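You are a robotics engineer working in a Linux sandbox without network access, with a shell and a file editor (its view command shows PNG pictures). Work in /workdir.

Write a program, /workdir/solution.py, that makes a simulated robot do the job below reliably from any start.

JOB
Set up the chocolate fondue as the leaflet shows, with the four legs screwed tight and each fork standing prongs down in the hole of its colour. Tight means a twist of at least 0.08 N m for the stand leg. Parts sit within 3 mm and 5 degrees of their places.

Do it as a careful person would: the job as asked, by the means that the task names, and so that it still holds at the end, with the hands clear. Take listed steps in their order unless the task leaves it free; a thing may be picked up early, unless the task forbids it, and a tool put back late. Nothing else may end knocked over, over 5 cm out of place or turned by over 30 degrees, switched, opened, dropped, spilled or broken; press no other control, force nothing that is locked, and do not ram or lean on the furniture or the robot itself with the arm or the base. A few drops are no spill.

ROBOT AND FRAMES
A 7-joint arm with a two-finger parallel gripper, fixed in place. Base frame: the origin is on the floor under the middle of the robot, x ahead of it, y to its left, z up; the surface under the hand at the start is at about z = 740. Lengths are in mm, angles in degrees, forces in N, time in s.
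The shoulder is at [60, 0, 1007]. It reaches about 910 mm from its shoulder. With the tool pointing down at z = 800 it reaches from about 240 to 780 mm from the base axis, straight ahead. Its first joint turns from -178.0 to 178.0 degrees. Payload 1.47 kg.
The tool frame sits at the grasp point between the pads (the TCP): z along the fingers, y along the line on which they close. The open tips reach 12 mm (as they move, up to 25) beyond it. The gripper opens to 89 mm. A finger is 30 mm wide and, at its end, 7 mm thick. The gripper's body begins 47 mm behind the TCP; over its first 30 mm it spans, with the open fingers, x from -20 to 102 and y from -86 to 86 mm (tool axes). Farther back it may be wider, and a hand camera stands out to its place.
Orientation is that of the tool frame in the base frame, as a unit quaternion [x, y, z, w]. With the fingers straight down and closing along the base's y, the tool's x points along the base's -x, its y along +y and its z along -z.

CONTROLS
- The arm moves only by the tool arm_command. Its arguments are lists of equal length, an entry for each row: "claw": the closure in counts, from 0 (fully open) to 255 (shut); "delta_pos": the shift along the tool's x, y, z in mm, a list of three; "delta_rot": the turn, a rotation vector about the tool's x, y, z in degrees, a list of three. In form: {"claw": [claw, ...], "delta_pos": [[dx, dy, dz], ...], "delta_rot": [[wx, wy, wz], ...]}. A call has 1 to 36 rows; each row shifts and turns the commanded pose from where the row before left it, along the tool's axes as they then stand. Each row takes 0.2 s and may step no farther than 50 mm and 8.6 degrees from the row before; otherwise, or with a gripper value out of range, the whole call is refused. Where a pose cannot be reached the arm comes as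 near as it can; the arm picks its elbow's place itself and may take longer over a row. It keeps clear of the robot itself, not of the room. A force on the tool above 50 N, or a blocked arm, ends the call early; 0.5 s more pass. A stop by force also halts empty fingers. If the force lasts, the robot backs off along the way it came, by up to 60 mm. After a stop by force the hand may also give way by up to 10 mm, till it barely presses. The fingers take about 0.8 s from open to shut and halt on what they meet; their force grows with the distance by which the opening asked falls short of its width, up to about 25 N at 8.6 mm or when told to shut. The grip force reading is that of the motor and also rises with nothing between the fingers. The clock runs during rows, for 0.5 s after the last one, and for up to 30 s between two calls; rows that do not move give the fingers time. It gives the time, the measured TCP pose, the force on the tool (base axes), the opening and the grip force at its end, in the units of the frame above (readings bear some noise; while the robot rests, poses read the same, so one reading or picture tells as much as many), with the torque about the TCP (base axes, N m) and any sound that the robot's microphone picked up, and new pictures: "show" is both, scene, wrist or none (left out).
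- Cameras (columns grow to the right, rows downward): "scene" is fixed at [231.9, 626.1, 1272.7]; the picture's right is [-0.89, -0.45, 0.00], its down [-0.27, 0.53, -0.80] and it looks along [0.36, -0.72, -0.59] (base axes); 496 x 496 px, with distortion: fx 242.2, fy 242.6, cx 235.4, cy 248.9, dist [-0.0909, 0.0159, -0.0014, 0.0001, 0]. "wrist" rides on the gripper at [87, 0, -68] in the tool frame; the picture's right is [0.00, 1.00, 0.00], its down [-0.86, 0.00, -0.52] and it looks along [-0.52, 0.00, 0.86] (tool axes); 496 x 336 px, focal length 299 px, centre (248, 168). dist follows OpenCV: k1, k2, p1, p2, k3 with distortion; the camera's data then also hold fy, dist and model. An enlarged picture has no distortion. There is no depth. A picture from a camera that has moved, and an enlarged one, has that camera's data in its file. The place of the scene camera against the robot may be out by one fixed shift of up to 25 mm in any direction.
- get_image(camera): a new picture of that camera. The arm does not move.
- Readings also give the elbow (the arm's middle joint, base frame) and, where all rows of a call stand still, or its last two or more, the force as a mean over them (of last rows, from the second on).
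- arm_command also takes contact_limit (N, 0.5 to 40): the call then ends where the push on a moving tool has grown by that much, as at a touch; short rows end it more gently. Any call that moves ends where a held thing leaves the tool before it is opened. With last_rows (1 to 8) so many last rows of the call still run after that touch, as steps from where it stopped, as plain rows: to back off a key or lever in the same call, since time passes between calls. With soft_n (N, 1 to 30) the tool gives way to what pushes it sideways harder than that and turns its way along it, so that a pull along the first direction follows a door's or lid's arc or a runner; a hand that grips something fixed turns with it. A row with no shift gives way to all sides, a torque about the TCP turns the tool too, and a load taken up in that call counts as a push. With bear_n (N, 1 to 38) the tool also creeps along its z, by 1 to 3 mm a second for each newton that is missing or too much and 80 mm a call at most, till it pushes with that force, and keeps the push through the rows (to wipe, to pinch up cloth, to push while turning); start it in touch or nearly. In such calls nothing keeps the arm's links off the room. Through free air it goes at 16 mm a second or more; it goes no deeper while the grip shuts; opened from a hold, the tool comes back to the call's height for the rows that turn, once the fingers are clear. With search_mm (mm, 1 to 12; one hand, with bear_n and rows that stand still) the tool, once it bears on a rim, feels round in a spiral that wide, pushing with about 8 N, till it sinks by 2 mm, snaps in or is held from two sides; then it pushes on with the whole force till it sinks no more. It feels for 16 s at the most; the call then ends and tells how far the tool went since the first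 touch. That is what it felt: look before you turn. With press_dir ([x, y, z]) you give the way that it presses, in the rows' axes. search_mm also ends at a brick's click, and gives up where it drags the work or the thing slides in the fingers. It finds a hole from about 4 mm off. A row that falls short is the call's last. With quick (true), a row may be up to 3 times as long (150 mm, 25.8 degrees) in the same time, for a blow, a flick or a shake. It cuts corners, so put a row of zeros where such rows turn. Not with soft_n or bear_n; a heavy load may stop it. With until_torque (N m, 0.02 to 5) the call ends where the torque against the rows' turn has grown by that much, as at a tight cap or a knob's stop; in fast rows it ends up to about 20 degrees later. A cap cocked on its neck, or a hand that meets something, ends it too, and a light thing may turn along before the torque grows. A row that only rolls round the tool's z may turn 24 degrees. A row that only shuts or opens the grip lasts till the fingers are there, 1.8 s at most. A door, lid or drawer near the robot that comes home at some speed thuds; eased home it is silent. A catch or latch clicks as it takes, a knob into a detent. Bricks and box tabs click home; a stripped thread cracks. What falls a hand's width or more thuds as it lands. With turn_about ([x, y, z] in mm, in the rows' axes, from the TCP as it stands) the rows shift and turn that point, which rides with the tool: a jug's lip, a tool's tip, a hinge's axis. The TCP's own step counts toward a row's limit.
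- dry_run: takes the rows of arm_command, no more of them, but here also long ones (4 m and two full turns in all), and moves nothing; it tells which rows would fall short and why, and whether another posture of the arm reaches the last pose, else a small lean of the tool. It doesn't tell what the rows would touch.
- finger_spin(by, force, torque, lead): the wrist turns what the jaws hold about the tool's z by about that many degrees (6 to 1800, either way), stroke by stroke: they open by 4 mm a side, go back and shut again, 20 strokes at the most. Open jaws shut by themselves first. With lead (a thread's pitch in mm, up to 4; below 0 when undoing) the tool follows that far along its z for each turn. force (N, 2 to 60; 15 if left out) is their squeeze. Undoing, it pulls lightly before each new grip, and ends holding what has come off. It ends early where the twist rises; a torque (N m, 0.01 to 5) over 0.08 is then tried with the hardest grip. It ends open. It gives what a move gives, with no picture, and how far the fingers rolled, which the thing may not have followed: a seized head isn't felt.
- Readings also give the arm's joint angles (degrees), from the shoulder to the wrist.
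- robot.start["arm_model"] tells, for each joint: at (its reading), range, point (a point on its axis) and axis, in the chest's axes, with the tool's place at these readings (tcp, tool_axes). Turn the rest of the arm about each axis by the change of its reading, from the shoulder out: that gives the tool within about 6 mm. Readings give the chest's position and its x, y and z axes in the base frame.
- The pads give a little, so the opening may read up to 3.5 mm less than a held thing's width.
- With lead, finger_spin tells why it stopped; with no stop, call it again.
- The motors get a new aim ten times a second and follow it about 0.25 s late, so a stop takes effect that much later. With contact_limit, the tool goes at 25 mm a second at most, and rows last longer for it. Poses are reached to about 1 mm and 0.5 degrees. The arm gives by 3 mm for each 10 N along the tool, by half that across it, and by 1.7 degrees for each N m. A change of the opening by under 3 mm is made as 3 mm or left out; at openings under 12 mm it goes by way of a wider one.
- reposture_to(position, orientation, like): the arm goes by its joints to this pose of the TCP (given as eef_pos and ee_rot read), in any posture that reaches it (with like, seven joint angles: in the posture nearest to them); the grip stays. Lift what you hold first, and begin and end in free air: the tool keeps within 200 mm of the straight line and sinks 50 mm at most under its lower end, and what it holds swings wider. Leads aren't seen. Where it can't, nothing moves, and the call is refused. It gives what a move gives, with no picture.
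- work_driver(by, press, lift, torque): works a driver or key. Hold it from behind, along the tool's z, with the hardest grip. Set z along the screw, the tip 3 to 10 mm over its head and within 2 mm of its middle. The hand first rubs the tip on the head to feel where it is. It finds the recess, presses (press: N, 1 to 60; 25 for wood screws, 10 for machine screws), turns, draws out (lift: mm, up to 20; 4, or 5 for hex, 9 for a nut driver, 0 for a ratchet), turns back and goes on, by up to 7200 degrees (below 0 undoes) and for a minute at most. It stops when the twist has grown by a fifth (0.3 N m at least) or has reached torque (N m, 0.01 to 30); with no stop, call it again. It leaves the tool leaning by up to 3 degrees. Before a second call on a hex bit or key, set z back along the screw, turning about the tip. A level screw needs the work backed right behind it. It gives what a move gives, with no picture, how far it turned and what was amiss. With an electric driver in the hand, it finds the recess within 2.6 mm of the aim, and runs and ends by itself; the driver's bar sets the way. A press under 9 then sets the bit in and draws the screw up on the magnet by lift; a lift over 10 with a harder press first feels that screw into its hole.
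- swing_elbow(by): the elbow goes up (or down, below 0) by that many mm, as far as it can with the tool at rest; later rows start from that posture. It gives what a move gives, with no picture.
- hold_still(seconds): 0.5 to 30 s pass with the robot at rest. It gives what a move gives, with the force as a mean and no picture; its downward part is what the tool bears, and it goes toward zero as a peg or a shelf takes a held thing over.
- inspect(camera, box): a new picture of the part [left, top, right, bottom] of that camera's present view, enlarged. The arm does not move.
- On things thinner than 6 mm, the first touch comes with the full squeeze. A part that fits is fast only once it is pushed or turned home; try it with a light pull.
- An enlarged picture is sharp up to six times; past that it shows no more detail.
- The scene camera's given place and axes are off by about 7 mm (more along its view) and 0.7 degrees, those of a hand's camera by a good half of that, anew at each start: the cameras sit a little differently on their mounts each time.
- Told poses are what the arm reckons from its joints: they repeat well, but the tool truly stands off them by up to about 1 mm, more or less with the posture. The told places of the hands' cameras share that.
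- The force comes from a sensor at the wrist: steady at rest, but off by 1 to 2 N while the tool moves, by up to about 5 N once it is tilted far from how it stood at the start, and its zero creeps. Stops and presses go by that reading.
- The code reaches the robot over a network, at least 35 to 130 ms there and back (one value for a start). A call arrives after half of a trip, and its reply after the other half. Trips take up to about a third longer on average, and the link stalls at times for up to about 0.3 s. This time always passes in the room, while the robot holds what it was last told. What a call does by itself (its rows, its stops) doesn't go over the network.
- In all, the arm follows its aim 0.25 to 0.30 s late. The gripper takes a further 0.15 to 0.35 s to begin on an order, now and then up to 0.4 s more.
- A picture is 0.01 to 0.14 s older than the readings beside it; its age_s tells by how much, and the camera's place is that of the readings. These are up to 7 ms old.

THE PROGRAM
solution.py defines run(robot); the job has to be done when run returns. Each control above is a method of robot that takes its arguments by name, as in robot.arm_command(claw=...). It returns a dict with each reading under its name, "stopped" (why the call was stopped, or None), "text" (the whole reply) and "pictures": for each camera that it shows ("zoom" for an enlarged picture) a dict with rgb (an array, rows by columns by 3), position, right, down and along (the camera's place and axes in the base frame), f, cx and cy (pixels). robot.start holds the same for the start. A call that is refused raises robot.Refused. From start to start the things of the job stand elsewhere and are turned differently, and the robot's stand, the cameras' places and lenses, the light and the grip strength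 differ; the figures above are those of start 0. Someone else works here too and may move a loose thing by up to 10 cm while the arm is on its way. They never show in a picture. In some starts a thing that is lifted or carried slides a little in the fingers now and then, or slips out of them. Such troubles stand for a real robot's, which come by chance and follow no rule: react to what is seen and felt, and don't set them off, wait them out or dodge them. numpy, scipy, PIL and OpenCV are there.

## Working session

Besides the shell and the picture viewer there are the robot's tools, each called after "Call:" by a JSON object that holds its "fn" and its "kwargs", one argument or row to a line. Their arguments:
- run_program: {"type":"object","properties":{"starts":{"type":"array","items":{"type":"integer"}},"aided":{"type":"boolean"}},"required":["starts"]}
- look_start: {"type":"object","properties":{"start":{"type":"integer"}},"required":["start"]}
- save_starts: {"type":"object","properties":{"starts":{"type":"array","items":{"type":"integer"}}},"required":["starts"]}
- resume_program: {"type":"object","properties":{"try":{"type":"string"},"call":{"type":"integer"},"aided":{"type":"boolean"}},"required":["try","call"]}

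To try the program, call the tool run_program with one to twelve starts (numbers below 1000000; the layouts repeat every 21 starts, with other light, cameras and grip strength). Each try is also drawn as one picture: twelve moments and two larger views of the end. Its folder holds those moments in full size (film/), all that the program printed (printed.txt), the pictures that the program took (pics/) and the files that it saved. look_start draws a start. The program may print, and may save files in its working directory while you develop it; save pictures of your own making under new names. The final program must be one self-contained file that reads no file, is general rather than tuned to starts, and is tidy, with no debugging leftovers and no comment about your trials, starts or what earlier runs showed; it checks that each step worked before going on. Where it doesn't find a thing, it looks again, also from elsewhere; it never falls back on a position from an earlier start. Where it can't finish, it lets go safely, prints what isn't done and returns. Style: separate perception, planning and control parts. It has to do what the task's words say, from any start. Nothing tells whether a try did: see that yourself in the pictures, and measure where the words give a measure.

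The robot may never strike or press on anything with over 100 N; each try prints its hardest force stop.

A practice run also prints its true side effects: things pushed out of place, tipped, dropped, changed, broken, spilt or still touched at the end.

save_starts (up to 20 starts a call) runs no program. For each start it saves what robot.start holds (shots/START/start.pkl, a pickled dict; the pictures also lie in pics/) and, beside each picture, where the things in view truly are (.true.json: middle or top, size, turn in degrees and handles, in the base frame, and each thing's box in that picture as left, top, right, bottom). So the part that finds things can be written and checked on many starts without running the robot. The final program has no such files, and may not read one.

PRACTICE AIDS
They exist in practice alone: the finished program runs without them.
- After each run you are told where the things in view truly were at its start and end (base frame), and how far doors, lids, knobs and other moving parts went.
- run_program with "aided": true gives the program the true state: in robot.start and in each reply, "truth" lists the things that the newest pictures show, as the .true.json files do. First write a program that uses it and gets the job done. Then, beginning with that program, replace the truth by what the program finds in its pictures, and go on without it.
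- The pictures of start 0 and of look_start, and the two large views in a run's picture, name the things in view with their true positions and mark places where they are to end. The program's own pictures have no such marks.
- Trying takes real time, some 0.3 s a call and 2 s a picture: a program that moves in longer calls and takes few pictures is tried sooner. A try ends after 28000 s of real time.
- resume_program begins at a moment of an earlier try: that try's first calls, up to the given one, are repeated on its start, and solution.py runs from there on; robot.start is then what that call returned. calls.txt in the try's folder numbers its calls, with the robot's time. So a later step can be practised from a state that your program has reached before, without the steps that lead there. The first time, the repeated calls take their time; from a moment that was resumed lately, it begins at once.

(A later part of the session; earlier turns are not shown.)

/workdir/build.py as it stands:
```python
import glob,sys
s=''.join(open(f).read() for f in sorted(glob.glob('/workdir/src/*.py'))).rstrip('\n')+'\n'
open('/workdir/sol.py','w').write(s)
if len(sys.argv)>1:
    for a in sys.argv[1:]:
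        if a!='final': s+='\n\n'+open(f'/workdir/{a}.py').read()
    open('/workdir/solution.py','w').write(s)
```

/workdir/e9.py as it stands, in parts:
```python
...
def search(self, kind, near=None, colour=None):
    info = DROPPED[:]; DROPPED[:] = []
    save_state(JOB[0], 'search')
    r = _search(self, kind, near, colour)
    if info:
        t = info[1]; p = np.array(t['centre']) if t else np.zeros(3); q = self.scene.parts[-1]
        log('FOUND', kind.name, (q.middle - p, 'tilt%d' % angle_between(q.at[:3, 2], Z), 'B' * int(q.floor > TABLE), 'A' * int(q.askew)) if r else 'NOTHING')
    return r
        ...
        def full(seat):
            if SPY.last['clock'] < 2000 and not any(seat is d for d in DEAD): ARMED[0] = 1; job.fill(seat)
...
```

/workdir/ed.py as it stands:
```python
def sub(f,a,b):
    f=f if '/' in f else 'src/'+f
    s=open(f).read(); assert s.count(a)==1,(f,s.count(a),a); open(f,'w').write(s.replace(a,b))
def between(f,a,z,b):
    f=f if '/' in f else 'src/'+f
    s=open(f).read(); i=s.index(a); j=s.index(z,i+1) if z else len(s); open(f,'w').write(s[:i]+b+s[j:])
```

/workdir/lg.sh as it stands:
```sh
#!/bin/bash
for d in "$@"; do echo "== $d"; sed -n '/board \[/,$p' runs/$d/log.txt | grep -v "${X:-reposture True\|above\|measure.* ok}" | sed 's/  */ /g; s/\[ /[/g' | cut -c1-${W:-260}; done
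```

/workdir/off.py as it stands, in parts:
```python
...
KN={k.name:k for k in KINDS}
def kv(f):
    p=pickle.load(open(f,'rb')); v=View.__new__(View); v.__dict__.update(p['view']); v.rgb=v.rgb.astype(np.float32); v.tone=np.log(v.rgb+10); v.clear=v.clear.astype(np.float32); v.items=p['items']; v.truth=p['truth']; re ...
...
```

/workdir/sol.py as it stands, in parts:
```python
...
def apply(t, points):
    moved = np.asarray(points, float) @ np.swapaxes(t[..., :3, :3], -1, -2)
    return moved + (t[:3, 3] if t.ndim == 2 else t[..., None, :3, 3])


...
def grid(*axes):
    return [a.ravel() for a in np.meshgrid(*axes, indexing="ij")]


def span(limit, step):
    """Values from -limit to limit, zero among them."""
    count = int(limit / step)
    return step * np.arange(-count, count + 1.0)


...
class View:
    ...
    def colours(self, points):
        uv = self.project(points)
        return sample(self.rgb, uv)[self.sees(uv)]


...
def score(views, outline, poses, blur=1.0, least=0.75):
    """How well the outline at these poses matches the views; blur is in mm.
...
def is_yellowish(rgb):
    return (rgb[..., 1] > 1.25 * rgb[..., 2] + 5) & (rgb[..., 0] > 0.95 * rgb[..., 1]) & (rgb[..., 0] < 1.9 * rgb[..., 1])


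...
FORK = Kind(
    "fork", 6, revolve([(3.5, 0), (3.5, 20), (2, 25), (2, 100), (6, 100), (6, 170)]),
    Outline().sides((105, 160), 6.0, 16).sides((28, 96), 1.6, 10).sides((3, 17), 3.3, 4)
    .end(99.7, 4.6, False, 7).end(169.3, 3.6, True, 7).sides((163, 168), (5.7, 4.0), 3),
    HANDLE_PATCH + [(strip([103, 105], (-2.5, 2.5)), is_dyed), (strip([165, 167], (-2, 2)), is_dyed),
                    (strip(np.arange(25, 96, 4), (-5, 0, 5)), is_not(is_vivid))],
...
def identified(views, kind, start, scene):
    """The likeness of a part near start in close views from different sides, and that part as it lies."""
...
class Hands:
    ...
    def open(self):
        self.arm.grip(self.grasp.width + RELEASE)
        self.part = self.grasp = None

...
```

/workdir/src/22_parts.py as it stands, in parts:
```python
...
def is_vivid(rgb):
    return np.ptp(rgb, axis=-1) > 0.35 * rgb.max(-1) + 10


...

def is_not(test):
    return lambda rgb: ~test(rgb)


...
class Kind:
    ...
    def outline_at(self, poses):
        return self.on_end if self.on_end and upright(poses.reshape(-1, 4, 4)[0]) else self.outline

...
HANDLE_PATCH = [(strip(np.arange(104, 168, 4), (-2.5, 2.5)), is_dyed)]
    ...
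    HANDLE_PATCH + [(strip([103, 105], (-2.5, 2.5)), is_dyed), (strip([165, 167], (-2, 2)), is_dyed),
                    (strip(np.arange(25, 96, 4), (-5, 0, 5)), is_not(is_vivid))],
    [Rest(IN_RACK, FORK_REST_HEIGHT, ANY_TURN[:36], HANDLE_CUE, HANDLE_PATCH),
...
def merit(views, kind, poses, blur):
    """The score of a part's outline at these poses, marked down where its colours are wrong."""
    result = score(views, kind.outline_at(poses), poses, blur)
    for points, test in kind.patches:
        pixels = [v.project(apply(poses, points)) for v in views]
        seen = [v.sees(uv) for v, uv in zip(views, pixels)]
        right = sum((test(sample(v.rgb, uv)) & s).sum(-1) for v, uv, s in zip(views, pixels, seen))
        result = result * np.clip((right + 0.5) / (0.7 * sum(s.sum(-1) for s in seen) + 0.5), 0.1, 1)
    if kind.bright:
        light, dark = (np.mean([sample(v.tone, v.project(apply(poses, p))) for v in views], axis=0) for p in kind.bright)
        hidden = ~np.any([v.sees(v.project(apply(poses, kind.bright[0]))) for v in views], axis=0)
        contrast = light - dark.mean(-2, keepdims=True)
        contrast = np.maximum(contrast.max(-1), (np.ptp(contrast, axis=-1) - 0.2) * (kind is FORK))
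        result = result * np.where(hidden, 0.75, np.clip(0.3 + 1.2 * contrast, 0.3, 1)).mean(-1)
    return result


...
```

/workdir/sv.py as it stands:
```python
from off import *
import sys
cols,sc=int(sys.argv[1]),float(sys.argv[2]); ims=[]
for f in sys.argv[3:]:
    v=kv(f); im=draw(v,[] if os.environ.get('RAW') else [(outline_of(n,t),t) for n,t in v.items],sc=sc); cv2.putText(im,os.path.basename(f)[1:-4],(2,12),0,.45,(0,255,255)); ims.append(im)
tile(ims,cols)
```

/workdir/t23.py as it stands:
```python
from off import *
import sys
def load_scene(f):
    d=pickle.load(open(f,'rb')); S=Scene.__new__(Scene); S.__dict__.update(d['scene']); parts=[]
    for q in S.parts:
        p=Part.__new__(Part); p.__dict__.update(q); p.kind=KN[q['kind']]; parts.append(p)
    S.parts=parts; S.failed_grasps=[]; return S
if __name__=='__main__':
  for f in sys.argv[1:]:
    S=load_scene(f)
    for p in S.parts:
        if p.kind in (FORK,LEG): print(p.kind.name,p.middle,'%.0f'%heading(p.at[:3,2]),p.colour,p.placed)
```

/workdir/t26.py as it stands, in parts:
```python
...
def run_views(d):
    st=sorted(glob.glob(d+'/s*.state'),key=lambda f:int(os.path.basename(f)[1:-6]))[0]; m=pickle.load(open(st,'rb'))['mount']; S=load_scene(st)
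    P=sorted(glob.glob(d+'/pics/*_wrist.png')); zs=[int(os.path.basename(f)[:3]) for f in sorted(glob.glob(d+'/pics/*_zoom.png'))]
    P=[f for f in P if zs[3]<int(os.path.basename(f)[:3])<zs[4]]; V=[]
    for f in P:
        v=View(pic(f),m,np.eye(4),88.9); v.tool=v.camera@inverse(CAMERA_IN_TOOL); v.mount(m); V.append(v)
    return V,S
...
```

```bash
cd /workdir && X='reposture True\|above\|STATE search\|searchviews' W=180 ./lg.sh 024_start151 | awk '$1>=462 && $1<=558'; X='reposture True\|above\|STATE search\|searchviews' W=220 ./lg.sh 024_start142 | awk '$1>=900 && $1<=1150'; sed -n 1,3p runs/024_start151/calls.txt; sed -n '545,559p' runs/024_start151/calls.txt | cut -c1-200
```

```text
 462 904.6 DROP fork row 11/25 from [421.8 393.8 834.5] low 38 tilt0 51 (array([-18.8, 13.2, 28. ]), 'tilt', 90, [762.0, 774.0]) w0.0
 462 904.6 TROUBLE forced drop | ['dry', 'install', 'seat', 'insert', 'bring', 'follow'] [468.1 380.1 882.5] w0.0
 495 955.5 examined fork 0.49 [402.9 408.8 768.1] tilt89 B ['v112', 'v113', 'v114', 'v115'] T[e fork [0.1 -1.8 -0.1] y-29.0 t90]
 509 974.7 examined fork 0.25 [364.3 719.5 747.5] tilt89 B ['v116', 'v117', 'v118', 'v119'] 
 521 989.9 examined fork 0.04 [451.4 570.4 851.3] tilt10 B ['v120', 'v121', 'v122', 'v123'] 
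 533 1004.0 examined fork 0.01 [477.3 548. 846.2] tilt14 B ['v124', 'v125', 'v126', 'v127'] 
 533 1004.0 SEARCHED fork [450.4 312.1 778.2] [402.9 408.8 768.1] tilt89 B cpu 420
 533 1004.0 FOUND fork (array([-0.1, 1.8, 0.1]), 'tilt89', 'B', '')
 534 1005.4 STATE ==== middle right fork
 538 1008.5 measure leg ok 0.68 L0.68 [661. 450.4 749.6] moved [0.3 0. 0. ] 0.1 v129
 538 1008.5 plan fork c69 w12 h121 ln12 sk0 cam+1 tilt78 END [53. 39. -2. 78. -0. 75. -9.] cpu 421
 544 1020.1 measure fork ok 0.66 L0.63 B [403.3 408.5 768.1] moved [0.3 -0.3 0. ] -0.1 v130
 554 1032.8 gripped w11.9 [0.3 -0.1 -0.1] [-0. -0. -0.1] 0.45 v131
 558 1042.6 DROP fork row 20/21 from [634.3 368.5 922.4] low 97 tilt0 0 (array([97.7, 28.5, 17. ]), 'tilt', 95, [740.0, 773.0]) w0.0
 558 1042.6 TROUBLE forced drop | ['fill', 'install', 'seat', 'insert', 'bring', 'follow'] [614.6 358.2 964.6] w0.0
 903 1859.4 measure fork ok 0.44 L0.33 B [459.2 638.4 755.1] moved [24.6 -23. 0. ] -1.2 v264
 903 1859.4 plan fork c72 w12 h125 ln-6 sk0 cam+1 tilt96 END [78. 53. -3. 59. 1. 63. 18.] cpu 868
 907 1868.3 measure fork ok 0.63 L0.67 [217.2 661.9 764. ] moved [-1.2 -3. 0. ] 0.1 v265
 918 1883.1 gripped w11.5 [-0.4 0.4 -0. ] [-0. 0. 0.2] 0.59 v266
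 922 1893.0 DROP fork row 19/30 from [511.9 345.5 846.5] low 37 tilt0 38 (array([-27.9, -19.5, 19. ]), 'tilt', 79, [736.0, 782.0]) w0.0
 922 1893.0 TROUBLE forced drop | ['dry', 'install', 'seat', 'insert', 'bring', 'follow'] [569.2 341.1 894.5] w0.0
 955 1945.2 examined fork 0.60 [485.5 328.3 760.4] tilt79 B ['v272', 'v273', 'v274', 'v275'] T[e fork [-1.5 -2.3 -1.4] y115.0 t79]
 955 1945.2 SEARCHED fork [563.7 302.2 776.1] [485.5 328.3 760.4] tilt79 B cpu 880
 955 1945.2 FOUND fork (array([1.5, 2.3, 1.4]), 'tilt79', 'B', '')
 956 1947.2 STATE ==== outer right fork
 962 1954.4 measure leg ok 0.54 L0.36 [623.4 126.5 749.6] moved [-0. 0.1 0. ] 0.3 v277
 962 1954.4 plan fork c81 w12 h115 ln18 sk0 cam+1 tilt72 END [40. 31. 2. 92. -6. 65. -30.] cpu 881
 966 1962.0 measure fork ok 0.67 L0.66 B [484.7 329.5 760.4] moved [-1.1 1.3 0. ] -0.2 v278
 977 1977.0 gripped w12.1 [-0.1 -0.1 0. ] [0. 0. 0.1] 0.54 v279
 981 1984.0 DROP fork row 4/21 from [505. 335.3 805.4] low 31 tilt0 69 (array([3. , -16.3, 19. ]), 'tilt', 79, [735.0, 784.0]) w0.0
 981 1984.0 TROUBLE forced drop | ['fill', 'install', 'seat', 'insert', 'bring', 'follow'] [538.5 358. 864.9] w0.0
1012 2032.1 examined fork 0.60 [509.3 321.2 760.8] tilt79 B ['v285', 'v286', 'v287', 'v288'] T[e fork [-1.3 -2.2 -1.8] y150.0 t79]
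1012 2032.1 SEARCHED fork [491.4 279.3 780.2] [509.3 321.2 760.8] tilt79 B cpu 893
1012 2032.1 FOUND fork (array([1.3, 2.2, 1.8]), 'tilt79', 'B', '')
1018 2040.5 measure leg ok 0.52 L0.32 [623.6 126.2 749.6] moved [0. -0.3 0. ] 0.5 v290
1019 2040.5 measure leg ok 0.62 L0.38 [722.4 95. 749.6] moved [0.4 -0.7 0. ] -0.2 v291
1019 2040.5 plan fork c69 w12 h120 ln12 sk0 cam+1 tilt78 END [38. 28. -0. 97. -1. 56. -39.] cpu 894
1023 2047.9 measure fork ok 0.66 L0.68 B [508.7 322.8 760.8] moved [-1.3 1.8 0. ] -0.5 v292
1035 2063.7 gripped w12.1 [-1.9 0.7 0. ] [0. 0. 0.4] 0.52 v293
1038 2071.3 in_hand w12.1 [-0.1 -0.8 0. ] [0. 0. 0.1] 0.37 0.64 v294 T[e fork [0.5 0.3 -2.4] y45.0 t1]
1049 2091.2 lowered -6.3 FREE [-9. 82. 70. 106. 10. -75. -71.]
1059 2108.6 track LOST v295
1069 2125.3 track [-0.3 -0.5] -0.04 s0.52 n499 v298
1070 2125.3 on_seat fork [0. 0. 6.4] [-5.8 -2.1 -0. ] 0.02 ['v299', 'v300'] 
1070 2125.3 TROUBLE the fork is not where it was | ['fill', 'install', 'seat', 'check_seat'] [545.1 409.9 1007.9] w88.7
1126 2250.2 examined fork 0.74 [622.1 261.6 747.5] tilt90 ['v313', 'v314', 'v315', 'v316'] T[e fork [-1.1 -0.6 -1.5] y87.0 t90]
1126 2250.2 SEARCHED fork [744.1 433.6 849. ] [622.1 261.6 747.5] tilt90 cpu 945
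1130 2255.1 measure leg ok 0.55 L0.36 [721.9 95.5 749.6] moved [-0.2 -0. 0. ] 0.1 v318
1131 2255.1 measure leg ok 0.64 L0.42 [793.6 73.7 749.6] moved [-0.1 -0.1 0. ] -0.5 v319
1132 2255.1 measure leg NO 0.02 L0.01 [742.4 392.8 749.6] moved [0. 0. 0.] 0.0 v320
1135 2260.3 measure leg NO -0.04 L-0.02 [742.4 392.8 749.6] moved [0. 0. 0.] 0.0 v321
1 6.6 s arm_command
2 7.7 s hold_still
3 7.8 s get_image
545 1021.9 s arm_command
546 1022.9 s arm_command
547 1026.3 s arm_command
548 1027.3 s arm_command
549 1028.3 s arm_command
550 1029.3 s arm_command
551 1030.3 s arm_command
552 1031.7 s arm_command
553 1032.8 s hold_still
554 1032.8 s inspect
555 1039.2 s arm_command
556 1041.2 s hold_still
557 1042.6 s arm_command
558 1042.7 s get_image
559 1043.8 s hold_still
```

```bash
cd /workdir && X='reposture True\|STATE search\|searchviews' W=200 ./lg.sh 024_start142 | awk '$1>=535 && $1<=700'; ls runs/024_start142/*.state runs/024_start151/*.state; ls runs/024_start151 | grep -v "^v" | head -20; cat src/30_kin.py | sed -n 1,101p
```

```text
 537 1182.3 above [679.1 -90. 1148.8] v144
 537 1182.3 SEARCHED fork None NOTHING cpu 643
 540 1220.0 above [356.7 560.8 1168.7] v145
 540 1220.0 plan fork c73 w12 h125 ln-6 sk0 cam+1 tilt96 END [68. 45. -1. 73. -0. 56. 9.] cpu 645
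 544 1229.0 measure fork ok 0.70 L0.74 [314. 601.7 764. ] moved [-0.6 -0.6 0. ] -0.1 v146
 552 1240.4 gripped w11.5 [-0.2 0.2 -0. ] [-0. -0. 0.] 0.65 v147
 556 1250.0 DROP fork row 14/26 from [561.6 389.8 839.4] low 40 tilt0 48 (array([-21.6, -6.8, 28. ]), 'tilt', 90, [759.0, 776.0]) w0.0
 556 1250.0 TROUBLE forced drop | ['dry', 'install', 'seat', 'insert', 'bring', 'follow'] [610.7 371.2 885.8] w0.0
 591 1310.9 examined fork 0.43 [569.9 479.4 768.7] tilt90 B ['v153', 'v154', 'v155', 'v156'] T[e fork [-31.9 21.6 80.3] y-11.0 t3]
 603 1327.9 examined fork 0.21 [791.4 433.3 752.2] tilt95 ['v157', 'v158', 'v159', 'v160'] 
 617 1353.0 examined fork 0.22 [583.5 568.2 817.4] tilt26 B ['v161', 'v162', 'v163', 'v164'] 
 629 1369.1 examined fork 0.27 [513.7 626.3 820.7] tilt88 B ['v165', 'v166', 'v167', 'v168'] 
 629 1369.1 SEARCHED fork [598.3 311.4 777.4] [569.9 479.4 768.7] tilt90 B cpu 665
 629 1369.1 FOUND fork (array([29.9, 96.4, 0.7]), 'tilt90', 'B', '')
 630 1371.3 STATE ==== middle right fork
 633 1374.8 above [562.7 462.4 1172. ] v169
 634 1374.8 measure leg ok 0.53 L0.41 [743. 392.4 749.6] moved [0.6 -0.4 0. ] 0.0 v170
 635 1374.8 measure fork ok 0.65 L0.37 B [541.4 384.9 768.7] moved [-77.6 -257.2 0. ] 179.8 v171
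 635 1374.8 plan fork c95 w12 h114 ln30 sk0 cam+1 tilt60 END [39. 27. -2. 109. 45. 26. 107.] cpu 668
 639 1387.1 measure fork ok 0.63 L0.37 B [543.1 390.3 768.7] moved [-75.9 -251.8 0. ] 179.9 v172
 639 1387.1 plan fork c96 w12 h124 ln6 sk0 cam+1 tilt84 END [43. 51. -1. 58. -2. 76. -30.] cpu 670
 642 1397.6 measure fork NO -0.02 L-0.01 B [543.1 390.3 768.7] moved [0. 0. 0.] 0.0 v173
 642 1397.6 TROUBLE the fork is not where it was | ['fill', 'install', 'approach'] [558.1 438.4 859.1] w24.5
 673 1458.0 examined fork 0.30 [565.9 531.6 768.9] tilt90 B ['v178', 'v179', 'v180', 'v181'] T[e fork [-34.9 1.4 80.1] y10.0 t3]
 685 1474.3 examined fork 0.14 [540.6 623.6 888.8] tilt160 B ['v182', 'v183', 'v184', 'v185'] 
 697 1492.6 examined fork 0.25 [869.9 356.6 752. ] tilt97 ['v186', 'v187', 'v188', 'v189'] 
runs/024_start142/s1072.state
runs/024_start142/s1136.state
runs/024_start142/s209.state
runs/024_start142/s210.state
runs/024_start142/s336.state
runs/024_start142/s452.state
runs/024_start142/s453.state
runs/024_start142/s562.state
runs/024_start142/s630.state
runs/024_start142/s644.state
runs/024_start142/s928.state
runs/024_start142/s93.state
runs/024_start142/s956.state
runs/024_start142/s987.state
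runs/024_start151/s202.state
runs/024_start151/s203.state
runs/024_start151/s310.state
runs/024_start151/s338.state
runs/024_start151/s368.state
runs/024_start151/s468.state
runs/024_start151/s534.state
runs/024_start151/s564.state
runs/024_start151/s98.state
calls.txt
film
film.png
log.txt
pics
printed.txt
s202.state
s203.state
s310.state
s338.state
s368.state
s468.state
s534.state
s564.state
s98.state
solution.py


# ======================================================================================
# Planning: the arm's kinematics
# ======================================================================================

SHOULDER = np.array([60.0, 0.0, 1007.0])
UPPER_ARM, FOREARM, HAND = np.array([[52.5, 0, 293.0], [-77.5, 0, 342.5], [-76.0, 0, 246.8]])
JOINT_LIMITS = np.array([[-175, 175], [-116, 118], [-175, 175], [29, 181], [-175, 175], [-95, 178], [-175, 175]])
STRAIGHT_ELBOW = np.degrees(np.arctan2(*UPPER_ARM[::2]) - np.arctan2(*FOREARM[::2]))
FULL_STRETCH = np.linalg.norm(UPPER_ARM) + np.linalg.norm(FOREARM)
FLANGE = np.diag([-1.0, -1.0, 1.0])


def about(axis, angle):
    """Rotation matrices about y (axis 1) or z (axis 2)."""
    c, s = np.cos(np.radians(angle)), np.sin(np.radians(angle))
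    i, j = (axis + 1) % 3, (axis + 2) % 3
    matrix = np.zeros(np.shape(angle) + (3, 3))
    matrix[..., axis, axis], matrix[..., i, i], matrix[..., j, j], matrix[..., j, i], matrix[..., i, j] = 1, c, c, s, -s
    return matrix


def chain(joints):
    """The tool's pose, and a point on each joint's axis and its direction."""
    frames, rotation = [], np.eye(3)
    for i, angle in enumerate(joints):
        rotation = rotation @ about(2 - i % 2, angle)
        frames.append(rotation)
    elbow = SHOULDER + frames[2] @ UPPER_ARM
    wrist = elbow + frames[3] @ FOREARM
    tcp = wrist + frames[5] @ HAND
    points = np.array([SHOULDER, SHOULDER, SHOULDER, elbow, wrist, wrist, tcp])
    return pose(frames[6] @ FLANGE, tcp), points, np.array([f[:, 2 - i % 2] for i, f in enumerate(frames)])


def postures(tool):
    """The joint angles that put the tool at this pose, for each angle of the last joint."""
    q7 = np.arange(-174, 175, 3.0)
    r6 = tool[:3, :3] @ FLANGE @ about(2, -q7)
    reach = tool[:3, 3] - r6 @ HAND - SHOULDER
    upper, fore = np.linalg.norm(UPPER_ARM), np.linalg.norm(FOREARM)
    cosine = (dot(reach, reach) - upper ** 2 - fore ** 2) / (2 * upper * fore)
    ok = np.abs(cosine) < 1
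    q7, r6, reach = q7[ok], r6[ok], unit(reach[ok])
    q4 = STRAIGHT_ELBOW + np.degrees(np.arccos(cosine[ok]))
    reach3 = unit(UPPER_ARM + about(1, q4) @ FOREARM)
    normal3 = np.cross(Y, reach3)
    along = dot(r6[:, :, 1], reach)
    across = r6[:, :, 1] - along[:, None] * reach
    slope = np.tan(np.radians(q4) - np.arctan2(reach3[:, 0], reach3[:, 2]))
    share = -along / (np.linalg.norm(across, axis=1) * slope + 1e-9)
    rest = np.sqrt(np.maximum(1 - share ** 2, 0))
    found = []
    for side in (1, -1):
        normal = share[:, None] * unit(across) + side * rest[:, None] * np.cross(reach, unit(across))
        r3 = (np.stack([reach, normal, np.cross(reach, normal)], -1)
              @ np.stack([reach3, normal3, np.cross(reach3, normal3)], -2))
        wrist = np.swapaxes(r3 @ about(1, q4), 1, 2) @ r6
        q5, q6 = np.arctan2(-wrist[:, 0, 1], wrist[:, 1, 1]), np.arctan2(-wrist[:, 2, 0], wrist[:, 2, 2])
        for s in (1, -1):
            q1, q3 = np.arctan2(s * r3[:, 1, 2], s * r3[:, 0, 2]), np.arctan2(s * r3[:, 2, 1], -s * r3[:, 2, 0])
            q2 = s * np.arccos(np.clip(r3[:, 2, 2], -1, 1))
            found.append(np.column_stack([*np.degrees([q1, q2, q3]), q4, *np.degrees([q5, q6]), q7])[np.abs(share) <= 1])
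    found = np.vstack(found)
    return found[slack(found).min(-1) > 0]


def slack(joints):
    """How far each joint is from the nearer end of its range."""
    return np.minimum(joints - JOINT_LIMITS[:, 0], JOINT_LIMITS[:, 1] - joints)


def strain(joints):
    """How awkward a posture is: the elbow out of the upright plane, or joints near their ends."""
    ends = np.maximum(0, np.array([30, 20, 30, 14, 30, 35, 30]) - slack(joints)).sum(-1)
    return 0.5 * np.abs(joints[..., 2]) + 0.25 * np.abs(joints[..., 4]) + 0.05 * np.abs(joints[..., 6]) + 2 * ends


def easiest_posture(tool):
    found = postures(tool)
    return found[np.argmin(strain(found))] if len(found) else None


def track(joints, poses):
    """The joint angles by which the arm follows these poses; None if it can't."""
    path, weights = [], np.array([1, 1, 1, 200, 200, 200.0])
    for target in poses:
        for _ in range(8):
            tool, points, axes = chain(joints)
            miss = weights * np.r_[target[:3, 3] - tool[:3, 3], np.radians(rotation_vector(target @ inverse(tool)))]
            if np.linalg.norm(miss) < 1.0:
                break
            jacobian = weights[:, None] * np.vstack([np.cross(axes, tool[:3, 3] - points).T, axes.T])
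            joints = joints + np.degrees(jacobian.T @ np.linalg.solve(jacobian @ jacobian.T + 25 * np.eye(6), miss))
        else:
            return None
        if slack(joints).min() < 0:
            return None
        path.append(joints)
    return path
```

```bash
cd /workdir && for s in 151 142; do grep "examined\|searchviews" runs/024_start$s/log.txt | head -6 | cut -c1-200; done; d=runs/024_start151; python3 sv.py 4 .75 $d/v009* $d/v01[0-6]* runs/024_start142/v15[3-6]*
```

```text
 113  208.4 searchviews ['v010', 'v011', 'v012', 'v013']
 127  236.3 examined fork 0.11 [485.3 510.9 852.4] tilt2 B ['v014', 'v015', 'v016', 'v017'] T[e fork [ 1.7 -1.9 -3.4] y-102.0 t3]
 239  508.9 examined fork 0.11 [485.2 510.8 852.4] tilt2 B ['v050', 'v051', 'v052', 'v053'] T[e fork [ 1.8 -1.8 -3.4] y-102.0 t3]
 325  695.0 searchviews ['v074', 'v075', 'v076', 'v077']
 337  718.0 examined fork 0.69 [325.9 474.7 767.9] tilt90 B ['v078', 'v079', 'v080', 'v081'] T[e fork [-0.9 -0.7  0.1] y-108.0 t90]
 383  781.0 searchviews ['v087', 'v088', 'v089', 'v090']
 108  206.2 searchviews ['v009', 'v010', 'v011', 'v012']
 122  233.4 examined fork 0.13 [518. 497. 851.] tilt3 B ['v013', 'v014', 'v015', 'v016'] T[e fork [-1. -1. -2.] y-96.0 t3]
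 208  451.9 examined fork 0.01 [481.1 506.4 840.6] tilt12 B ['v041', 'v042', 'v043', 'v044'] T[e fork [ 35.9 -10.4   8.4] y-96.0 t3]
 246  537.4 examined fork 0.11 [517.6 497.1 850.9] tilt3 B ['v053', 'v054', 'v055', 'v056'] T[e fork [-0.6 -1.1 -1.9] y-96.0 t3]
 260  556.1 examined fork 0.01 [480.1 520.7 837. ] tilt2 B ['v057', 'v058', 'v059', 'v060'] 
 351  760.0 searchviews ['v081', 'v082', 'v083', 'v084']
```

View /workdir/v/a.png

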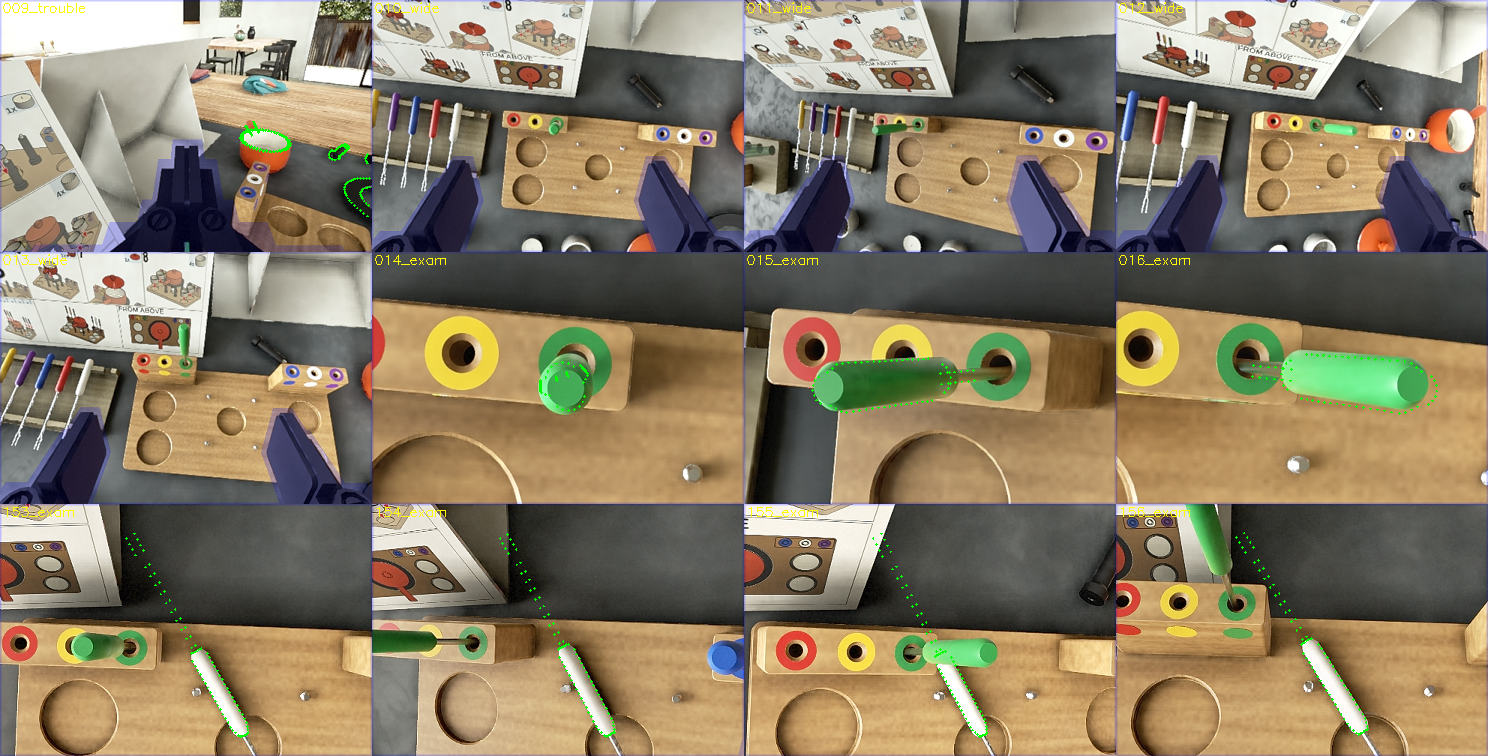

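```bash
cd /workdir && cat > t46.py <<'EOF'
from off import *
from t23 import load_scene
for d in sorted(glob.glob('runs/02[124]_start*')):
    fs=sorted(glob.glob(d+'/s*.state'),key=lambda s:int(s.split('/s')[-1][:-6])); A=sorted(glob.glob(d+'/v*above*'))
    if not fs or not A: continue
    S=load_scene(fs[0]); v=kv(A[0]); c=v.colours(apply(S.board,np.c_[np.array(grid(span(40,8),span(90,8))).T,np.full(11*23,22)]))
    if len(c)<30: continue
    y=[p.colour for p in S.parts if p.kind is FORK and is_yellowish(p.colour)]
    print(d[-3:],np.median(c,0).round(),'G/R',np.percentile(c[:,1]/c[:,0],[10,90]),'B/G',np.percentile(c[:,2]/c[:,1],[10,90]),'| yellow',[(round(float(q[1]/q[0]),2),round(float(q[2]/q[1]),2)) for q in y])
EOF
python3 t46.py
```

```text
108 [160. 126.  89.] G/R [0.74 0.82] B/G [0.65 0.78] | yellow [(0.83, 0.27)]
109 [189. 144.  89.] G/R [0.72 0.79] B/G [0.59 0.67] | yellow [(0.74, 0.22)]
112 [145. 109.  72.] G/R [0.74 0.77] B/G [0.65 0.69] | yellow [(0.77, 0.35)]
114 [141. 108.  66.] G/R [0.72 0.81] B/G [0.55 0.68] | yellow [(0.84, 0.33)]
115 [197. 173. 124.] G/R [0.82 0.92] B/G [0.69 0.78] | yellow [(0.9, 0.35)]
116 [219. 181. 125.] G/R [0.8  0.85] B/G [0.68 0.72] | yellow [(0.9, 0.33)]
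119 [171. 125.  84.] G/R [0.71 0.77] B/G [0.63 0.71] | yellow [(0.7, 0.28)]
120 [166. 126.  81.] G/R [0.74 0.78] B/G [0.62 0.66] | yellow [(0.76, 0.23)]
127 [204. 156.  87.] G/R [0.73 0.8 ] B/G [0.52 0.59] | yellow [(0.79, 0.22)]
128 [176. 142.  92.] G/R [0.77 0.83] B/G [0.62 0.67] | yellow [(0.89, 0.37)]
129 [138.  97.  49.] G/R [0.67 0.73] B/G [0.46 0.54] | yellow [(0.81, 0.26)]
130 [171. 132.  71.] G/R [0.74 0.81] B/G [0.52 0.57] | yellow [(0.87, 0.28)]
131 [134.  89.  49.] G/R [0.65 0.68] B/G [0.52 0.58] | yellow [(0.8, 0.33)]
132 [160. 116.  64.] G/R [0.7  0.76] B/G [0.51 0.57] | yellow [(0.67, 0.09)]
133 [163. 119.  74.] G/R [0.71 0.75] B/G [0.58 0.64] | yellow [(0.85, 0.33)]
134 [146. 103.  59.] G/R [0.67 0.72] B/G [0.51 0.61] | yellow [(0.69, 0.18)]
135 [182. 130.  67.] G/R [0.67 0.74] B/G [0.49 0.56] | yellow [(0.82, 0.25)]
136 [203. 150.  83.] G/R [0.7  0.78] B/G [0.52 0.59] | yellow [(0.82, 0.31)]
137 [167. 121.  75.] G/R [0.69 0.74] B/G [0.59 0.64] | yellow [(0.86, 0.41)]
138 [194. 143.  83.] G/R [0.7  0.76] B/G [0.54 0.61] | yellow [(0.89, 0.39)]
140 [172. 121.  73.] G/R [0.68 0.73] B/G [0.56 0.63] | yellow [(0.83, 0.38)]
141 [139. 101.  60.] G/R [0.7  0.76] B/G [0.55 0.62] | yellow [(0.84, 0.29)]
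142 [193. 144.  79.] G/R [0.71 0.78] B/G [0.52 0.58] | yellow [(0.84, 0.31)]
143 [175. 135.  84.] G/R [0.73 0.8 ] B/G [0.6  0.65] | yellow [(0.88, 0.39)]
144 [129.  93.  55.] G/R [0.7  0.75] B/G [0.55 0.62] | yellow [(0.78, 0.24)]
145 [179. 132.  73.] G/R [0.7  0.77] B/G [0.53 0.59] | yellow [(0.76, 0.3)]
147 [161. 116.  60.] G/R [0.69 0.76] B/G [0.48 0.55] | yellow [(0.84, 0.25)]
148 [164. 111.  62.] G/R [0.65 0.71] B/G [0.52 0.59] | yellow [(0.8, 0.25)]
149 [182. 131.  73.] G/R [0.68 0.74] B/G [0.53 0.59] | yellow [(0.77, 0.2)]
150 [197. 154.  95.] G/R [0.75 0.81] B/G [0.59 0.64] | yellow [(0.89, 0.37)]
151 [169. 125.  69.] G/R [0.72 0.78] B/G [0.53 0.58] | yellow [(0.87, 0.29)]
```

```bash
cd /workdir && cat > p.py <<'EOF'
from ed import *
sub('22_parts.py','''def is_not(test):''','''def is_bare(rgb):
    """Whether it may be the table or the board."""
    red, green, blue = np.moveaxis(rgb, -1, 0)
    return ~is_vivid(rgb) | (red > green) & (green > 0.58 * red) & (blue > 0.43 * green)


def is_not(test):''')
sub('22_parts.py','is_not(is_vivid))','is_bare)')
sub('22_parts.py','''    result = score(views, kind.outline_at(poses), poses, blur)
    for points, test in kind.patches:''','''    result = score(views, kind.outline_at(poses), poses, blur)
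    in_hole = kind is FORK and kind.outline_at(poses) is FORK.on_end
    for points, test in HANDLE_PATCH if in_hole else kind.patches:''')
sub('22_parts.py',"    if kind.bright:","    if kind.bright and not in_hole:")
EOF
python3 p.py && python3 build.py && cat > t47.py <<'EOF'
# re-run the searches of a run offline: wide views -> leads, exam views -> identified
from off import *
from t23 import load_scene
import re,sys
for d in sys.argv[2:]:
    d='runs/'+d+'/'; L=open(d+'log.txt').read().split('\n'); F=lambda n:kv(glob.glob(d+n+'_*')[0])
    for i,l in enumerate(L):
        if 'STATE search' not in l: continue
        call=int(l.split()[0]); S=load_scene(d+'s%d.state'%call); j=next((j for j in range(i,len(L)) if 'SEARCHED' in L[j]),None)
        if j is None: continue
        k=KN[re.search(r'SEARCHED ([a-z ]+?) [\[N]',L[j]).group(1)]
        if sys.argv[1]!='all' and k.name not in sys.argv[1].split(','): continue
        out=[]
        for m in L[i:j]:
            if 'examined' in m and len(out)<3:
                V=[F(n) for n in re.findall(r"'(v\d+)'",m)]; s,p=identified(V,k,V[0].items[0][1],S)
                T=[t for t in V[0].truth if k.name.split()[-1] in t['name'] and not any(np.linalg.norm(q.middle-t['centre'])<6 for q in S.parts if q.kind is k)]
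                e=min([np.linalg.norm(p.middle-t['centre']) for t in T]+[999]); out.append('%s>%.2f e%.0f'%(re.search(r' (\d\.\d\d) ',m).group(1),s,e))
        print(d[-4:-1],call,k.name[-6:],' | '.join(out),flush=True)
EOF
python3 t47.py fork 024_start{142,145} > o1.txt & python3 t47.py fork 024_start{148,151} > o2.txt; wait; cat o1.txt o2.txt
```

```text
142 93 fork 0.13>0.54 e3 | 0.01>0.19 e46
142 210 fork 0.11>0.58 e2 | 0.01>0.16 e46
142 336 fork 0.14>0.50 e5 | 0.00>0.00 e104
142 453 fork 0.13>0.52 e6
142 562 fork 0.43>0.63 e2 | 0.21>0.25 e182 | 0.22>0.33 e84
142 644 fork 0.30>0.59 e3 | 0.14>0.16 e97 | 0.25>0.26 e235
142 928 fork 0.60>0.61 e3
142 987 fork 0.60>0.60 e3
142 1072 fork 0.74>0.74 e2
145 91 fork 0.65>0.65 e2
145 147 fork 0.40>0.54 e3
145 243 fork 0.49>0.59 e3 | 0.58>0.58 e2
145 319 fork 0.53>0.60 e2
145 466 fork 0.67>0.67 e1
145 523 fork 0.41>0.59 e2 | 0.33>0.41 e233 | 0.03>0.04 e195
145 745 fork 0.63>0.63 e1
145 802 fork 0.70>0.71 e1
145 919 fork 0.80>0.79 e1
145 978 fork 0.03>0.44 e3 | 0.02>0.14 e24 | 0.02>0.30 e9
145 1263 fork 0.04>0.43 e4 | 0.01>0.16 e24 | 0.10>0.15 e312
148 91 fork 0.61>0.63 e2
148 151 fork 0.37>0.55 e2 | 0.26>0.52 e2
148 316 fork 0.55>0.55 e3
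148 472 fork 0.60>0.59 e1
148 898 fork 0.27>0.46 e2 | 0.16>0.27 e235 | 0.29>0.49 e2
148 1070 fork 0.52>0.57 e1
151 98 fork 0.11>0.48 e7
151 203 fork 0.11>0.47 e5
151 310 fork 0.69>0.69 e1
151 368 fork 0.40>0.63 e2
151 468 fork 0.49>0.55 e2 | 0.25>0.25 e262 | 0.04>0.08 e65
151 564 fork 0.59>0.59 e2
```

```bash
cd /workdir && X='reposture True\|above\|STATE search' W=220 ./lg.sh 024_start148 | awk '$1>=466 && $1<=640' | head -40;  X='reposture True\|above\|STATE search' W=220 ./lg.sh 024_start142 | awk '$1>=1126' | grep -v "measure leg" | head -50
```

```text
 466 827.1 DROP fork row 17/23 from [599.3 346.9 916.4] low 92 tilt0 11 (array([8.7, 80.1, 6. ]), 'tilt', 90, [739.0, 753.0]) w0.0
 466 827.1 TROUBLE forced drop | ['dry', 'install', 'seat', 'insert', 'bring', 'follow'] [653.3 320.3 964. ] w0.0
 487 854.0 searchviews ['v086', 'v087', 'v088', 'v089']
 503 879.6 examined fork 0.60 [608.5 427.3 752.9] tilt89 ['v090', 'v091', 'v092', 'v093'] T[e fork [-0.5 -0.3 -6.9] y47.0 t90]
 503 879.6 SEARCHED fork [650.6 334.7 837.8] [608.5 427.3 752.9] tilt89 cpu 185
 503 879.6 FOUND fork (array([0.5, 0.3, 6.9]), 'tilt89', '', '')
 504 881.7 STATE ==== inner right fork
 508 884.9 measure leg ok 0.56 L0.51 [681.1 397.6 749.6] moved [-0.2 0.2 0. ] -0.0 v095
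 508 884.9 plan fork NONE END None cpu 207
 512 921.2 measure leg ok 0.51 L0.52 [681.5 397.2 749.6] moved [0.1 -0.3 0. ] 0.2 v096
 518 930.4 gripped w0.0 [-1.5 3.2 -0. ] [-0. -0. 0.] 0.21 v097
 518 930.4 NO LOW ROUTE
 519 932.9 > arm_command {} | ft_torque: [0.01, -0.05, 0.0] ; gripper_width: 0.0 ; stopped in row 3: the held thing left the tool; the commanded pose is now the measured one
 519 932.9 TROUBLE the arm was stopped: stopped in row 3: the held thing left the tool; the commanded pose is now the measured one | ['fill', 'install', 'put_aside', 'put_down', 'put_down', 'bring', 'follow', 'follow'] [
 538 957.6 searchviews ['v099', 'v100', 'v101', 'v102']
 552 984.7 examined leg 0.00 [863.6 153.1 746.3] tilt84 ['v103', 'v104', 'v105', 'v106'] 
 566 1004.6 examined leg 0.09 [681.9 226.9 747.2] tilt90 ['v107', 'v108', 'v109', 'v110'] 
 578 1020.4 examined leg 0.08 [648.9 334. 794.4] tilt3 B ['v111', 'v112', 'v113', 'v114'] 
 590 1036.5 examined leg 0.00 [849.7 227.8 742.8] tilt46 ['v115', 'v116', 'v117', 'v118'] 
 628 1120.3 examined leg 0.00 [700.1 227.3 851.1] tilt131 ['v127', 'v128', 'v129', 'v130'] 
 640 1137.3 examined leg 0.20 [400. 467.9 751.8] tilt86 B ['v131', 'v132', 'v133', 'v134'] 
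== 024_start142
1126 2250.2 examined fork 0.74 [622.1 261.6 747.5] tilt90 ['v313', 'v314', 'v315', 'v316'] T[e fork [-1.1 -0.6 -1.5] y87.0 t90]
1126 2250.2 SEARCHED fork [744.1 433.6 849. ] [622.1 261.6 747.5] tilt90 cpu 945
1148 2276.3 searchviews ['v322', 'v323', 'v324', 'v325']
1160 2301.9 examined leg 0.19 [778.2 439.5 751.2] tilt96 B ['v326', 'v327', 'v328', 'v329'] 
1172 2317.9 examined leg 0.11 [751.3 458.6 833.5] tilt128 B ['v330', 'v331', 'v332', 'v333'] 
1184 2334.8 examined leg 0.05 [925.5 222. 752.8] tilt97 ['v334', 'v335', 'v336', 'v337'] 
1196 2351.3 examined leg 0.00 [826.3 387.3 745. ] tilt79 ['v338', 'v339', 'v340', 'v341'] 
1238 2458.2 examined leg 0.00 [474. -5.1 744.8] tilt84 ['v350', 'v351', 'v352', 'v353'] 
1252 2482.6 examined leg 0.06 [931.7 218.4 747. ] tilt95 ['v354', 'v355', 'v356', 'v357'] 
1264 2498.9 examined leg 0.04 [900.4 254.1 751.8] tilt95 ['v358', 'v359', 'v360', 'v361'] 
1276 2515.3 examined leg 0.06 [753.5 380.5 751. ] tilt88 B ['v362', 'v363', 'v364', 'v365'] 
1314 2602.4 examined leg 0.00 [617.5 529.2 849.8] tilt69 ['v374', 'v375', 'v376', 'v377'] 
1326 2620.6 examined leg 0.00 [890.9 273.9 744.6] tilt86 ['v378', 'v379', 'v380', 'v381'] 
1340 2644.5 examined leg 0.10 [171.6 683.7 771. ] tilt101 B ['v382', 'v383', 'v384', 'v385'] T[e fork [12.4 -3.7 -7. ] y-32.0 t90]
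1354 2664.4 examined leg 0.00 [250.8 555.5 754.5] tilt64 ['v386', 'v387', 'v388', 'v389'] 
1390 2751.2 examined leg 0.04 [627. 529.9 755.3] tilt111 ['v398', 'v399', 'v400', 'v401'] 
1404 2776.5 examined leg 0.00 [465.3 5.3 901.5] tilt59 B ['v402', 'v403', 'v404', 'v405'] 
1418 2800.7 examined leg 0.00 [852.8 326.5 909.3] tilt56 ['v406', 'v407', 'v408', 'v409'] 
1430 2818.2 examined leg 0.09 [872.8 141.6 762.1] tilt89 ['v410', 'v411', 'v412', 'v413'] 
1430 2818.2 SEARCHED leg [742.4 392.8 749.6] NOTHING cpu 1151
1430 2818.2 plan fork c49 w12 h116 ln24 sk0 cam+1 tilt65 END [25. 18. 4. 124. -42. 22. -110.] cpu 1154
1436 2835.4 measure fork ok 0.76 L0.76 [619.9 261.4 747.5] moved [-2.2 0. 0. ] 0.2 v414
1441 2844.8 TROUBLE the fingers met something on their way to the fork | ['fill', 'install', 'take'] [578.5 263.4 769.9] w23.9
1450 2856.2 plan fork c65 w12 h118 ln18 sk0 cam-1 tilt72 END [27. 19. 3. 121. -26. 26. 54.] cpu 1160
1454 2868.2 measure fork ok 0.70 L0.80 [622.2 261.4 747.5] moved [2.3 -0.4 0. ] -0.3 v419
1459 2877.3 TROUBLE the fingers met something on their way to the fork | ['fill', 'install', 'take'] [581.3 263.9 769.5] w24.5
1468 2885.3 plan fork c89 w12 h116 ln24 sk0 cam+1 tilt65 END [25. 18. 4. 124. -42. 22. -110.] cpu 1168
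1472 2902.7 measure fork ok 0.78 L0.76 [619.7 261.5 747.5] moved [-2.5 0.7 0. ] 0.4 v424
1484 2918.8 gripped w12.1 [-0.1 -0.5 0. ] [-0. 0. -0.] 0.59 v425
1487 2927.7 in_hand w12.1 [-0.4 -0.3 0.2] [-0.1 0. -0.2] 0.59 0.63 v426 T[e fork [-0.1 0.8 -2.9] y-70.0 t0]
1494 2942.9 lowered 3.0 touch [4. 65. 55. 86. 33. -36. -73.]
1504 2960.0 track [-0.2 -0. ] -0.01 s0.53 n499 v427
1505 2960.0 on_seat fork [-0.1 -0.6 0.8] [-1. 2.6 0. ] 0.73 ['v428', 'v429'] T[e fork [1.1 0.5 0. ] y-69.0 t3]
1505 2960.0 END {'inner left fork': 'no fork was found', 'inner right fork': 'no fork was found', 'middle right fork': 'there is no room to take it'} 18 cpu 1170
```

```bash
cd /workdir && d=runs/024_start148; python3 sv.py 3 1 $d/v090* $d/v096* $d/v097* $d/v098* $d/v099* $d/v100*; grep "SEARCHED leg" $d/log.txt
```

```text
 826 1495.4 SEARCHED leg [633.3 373.4 788. ] NOTHING cpu 408
```

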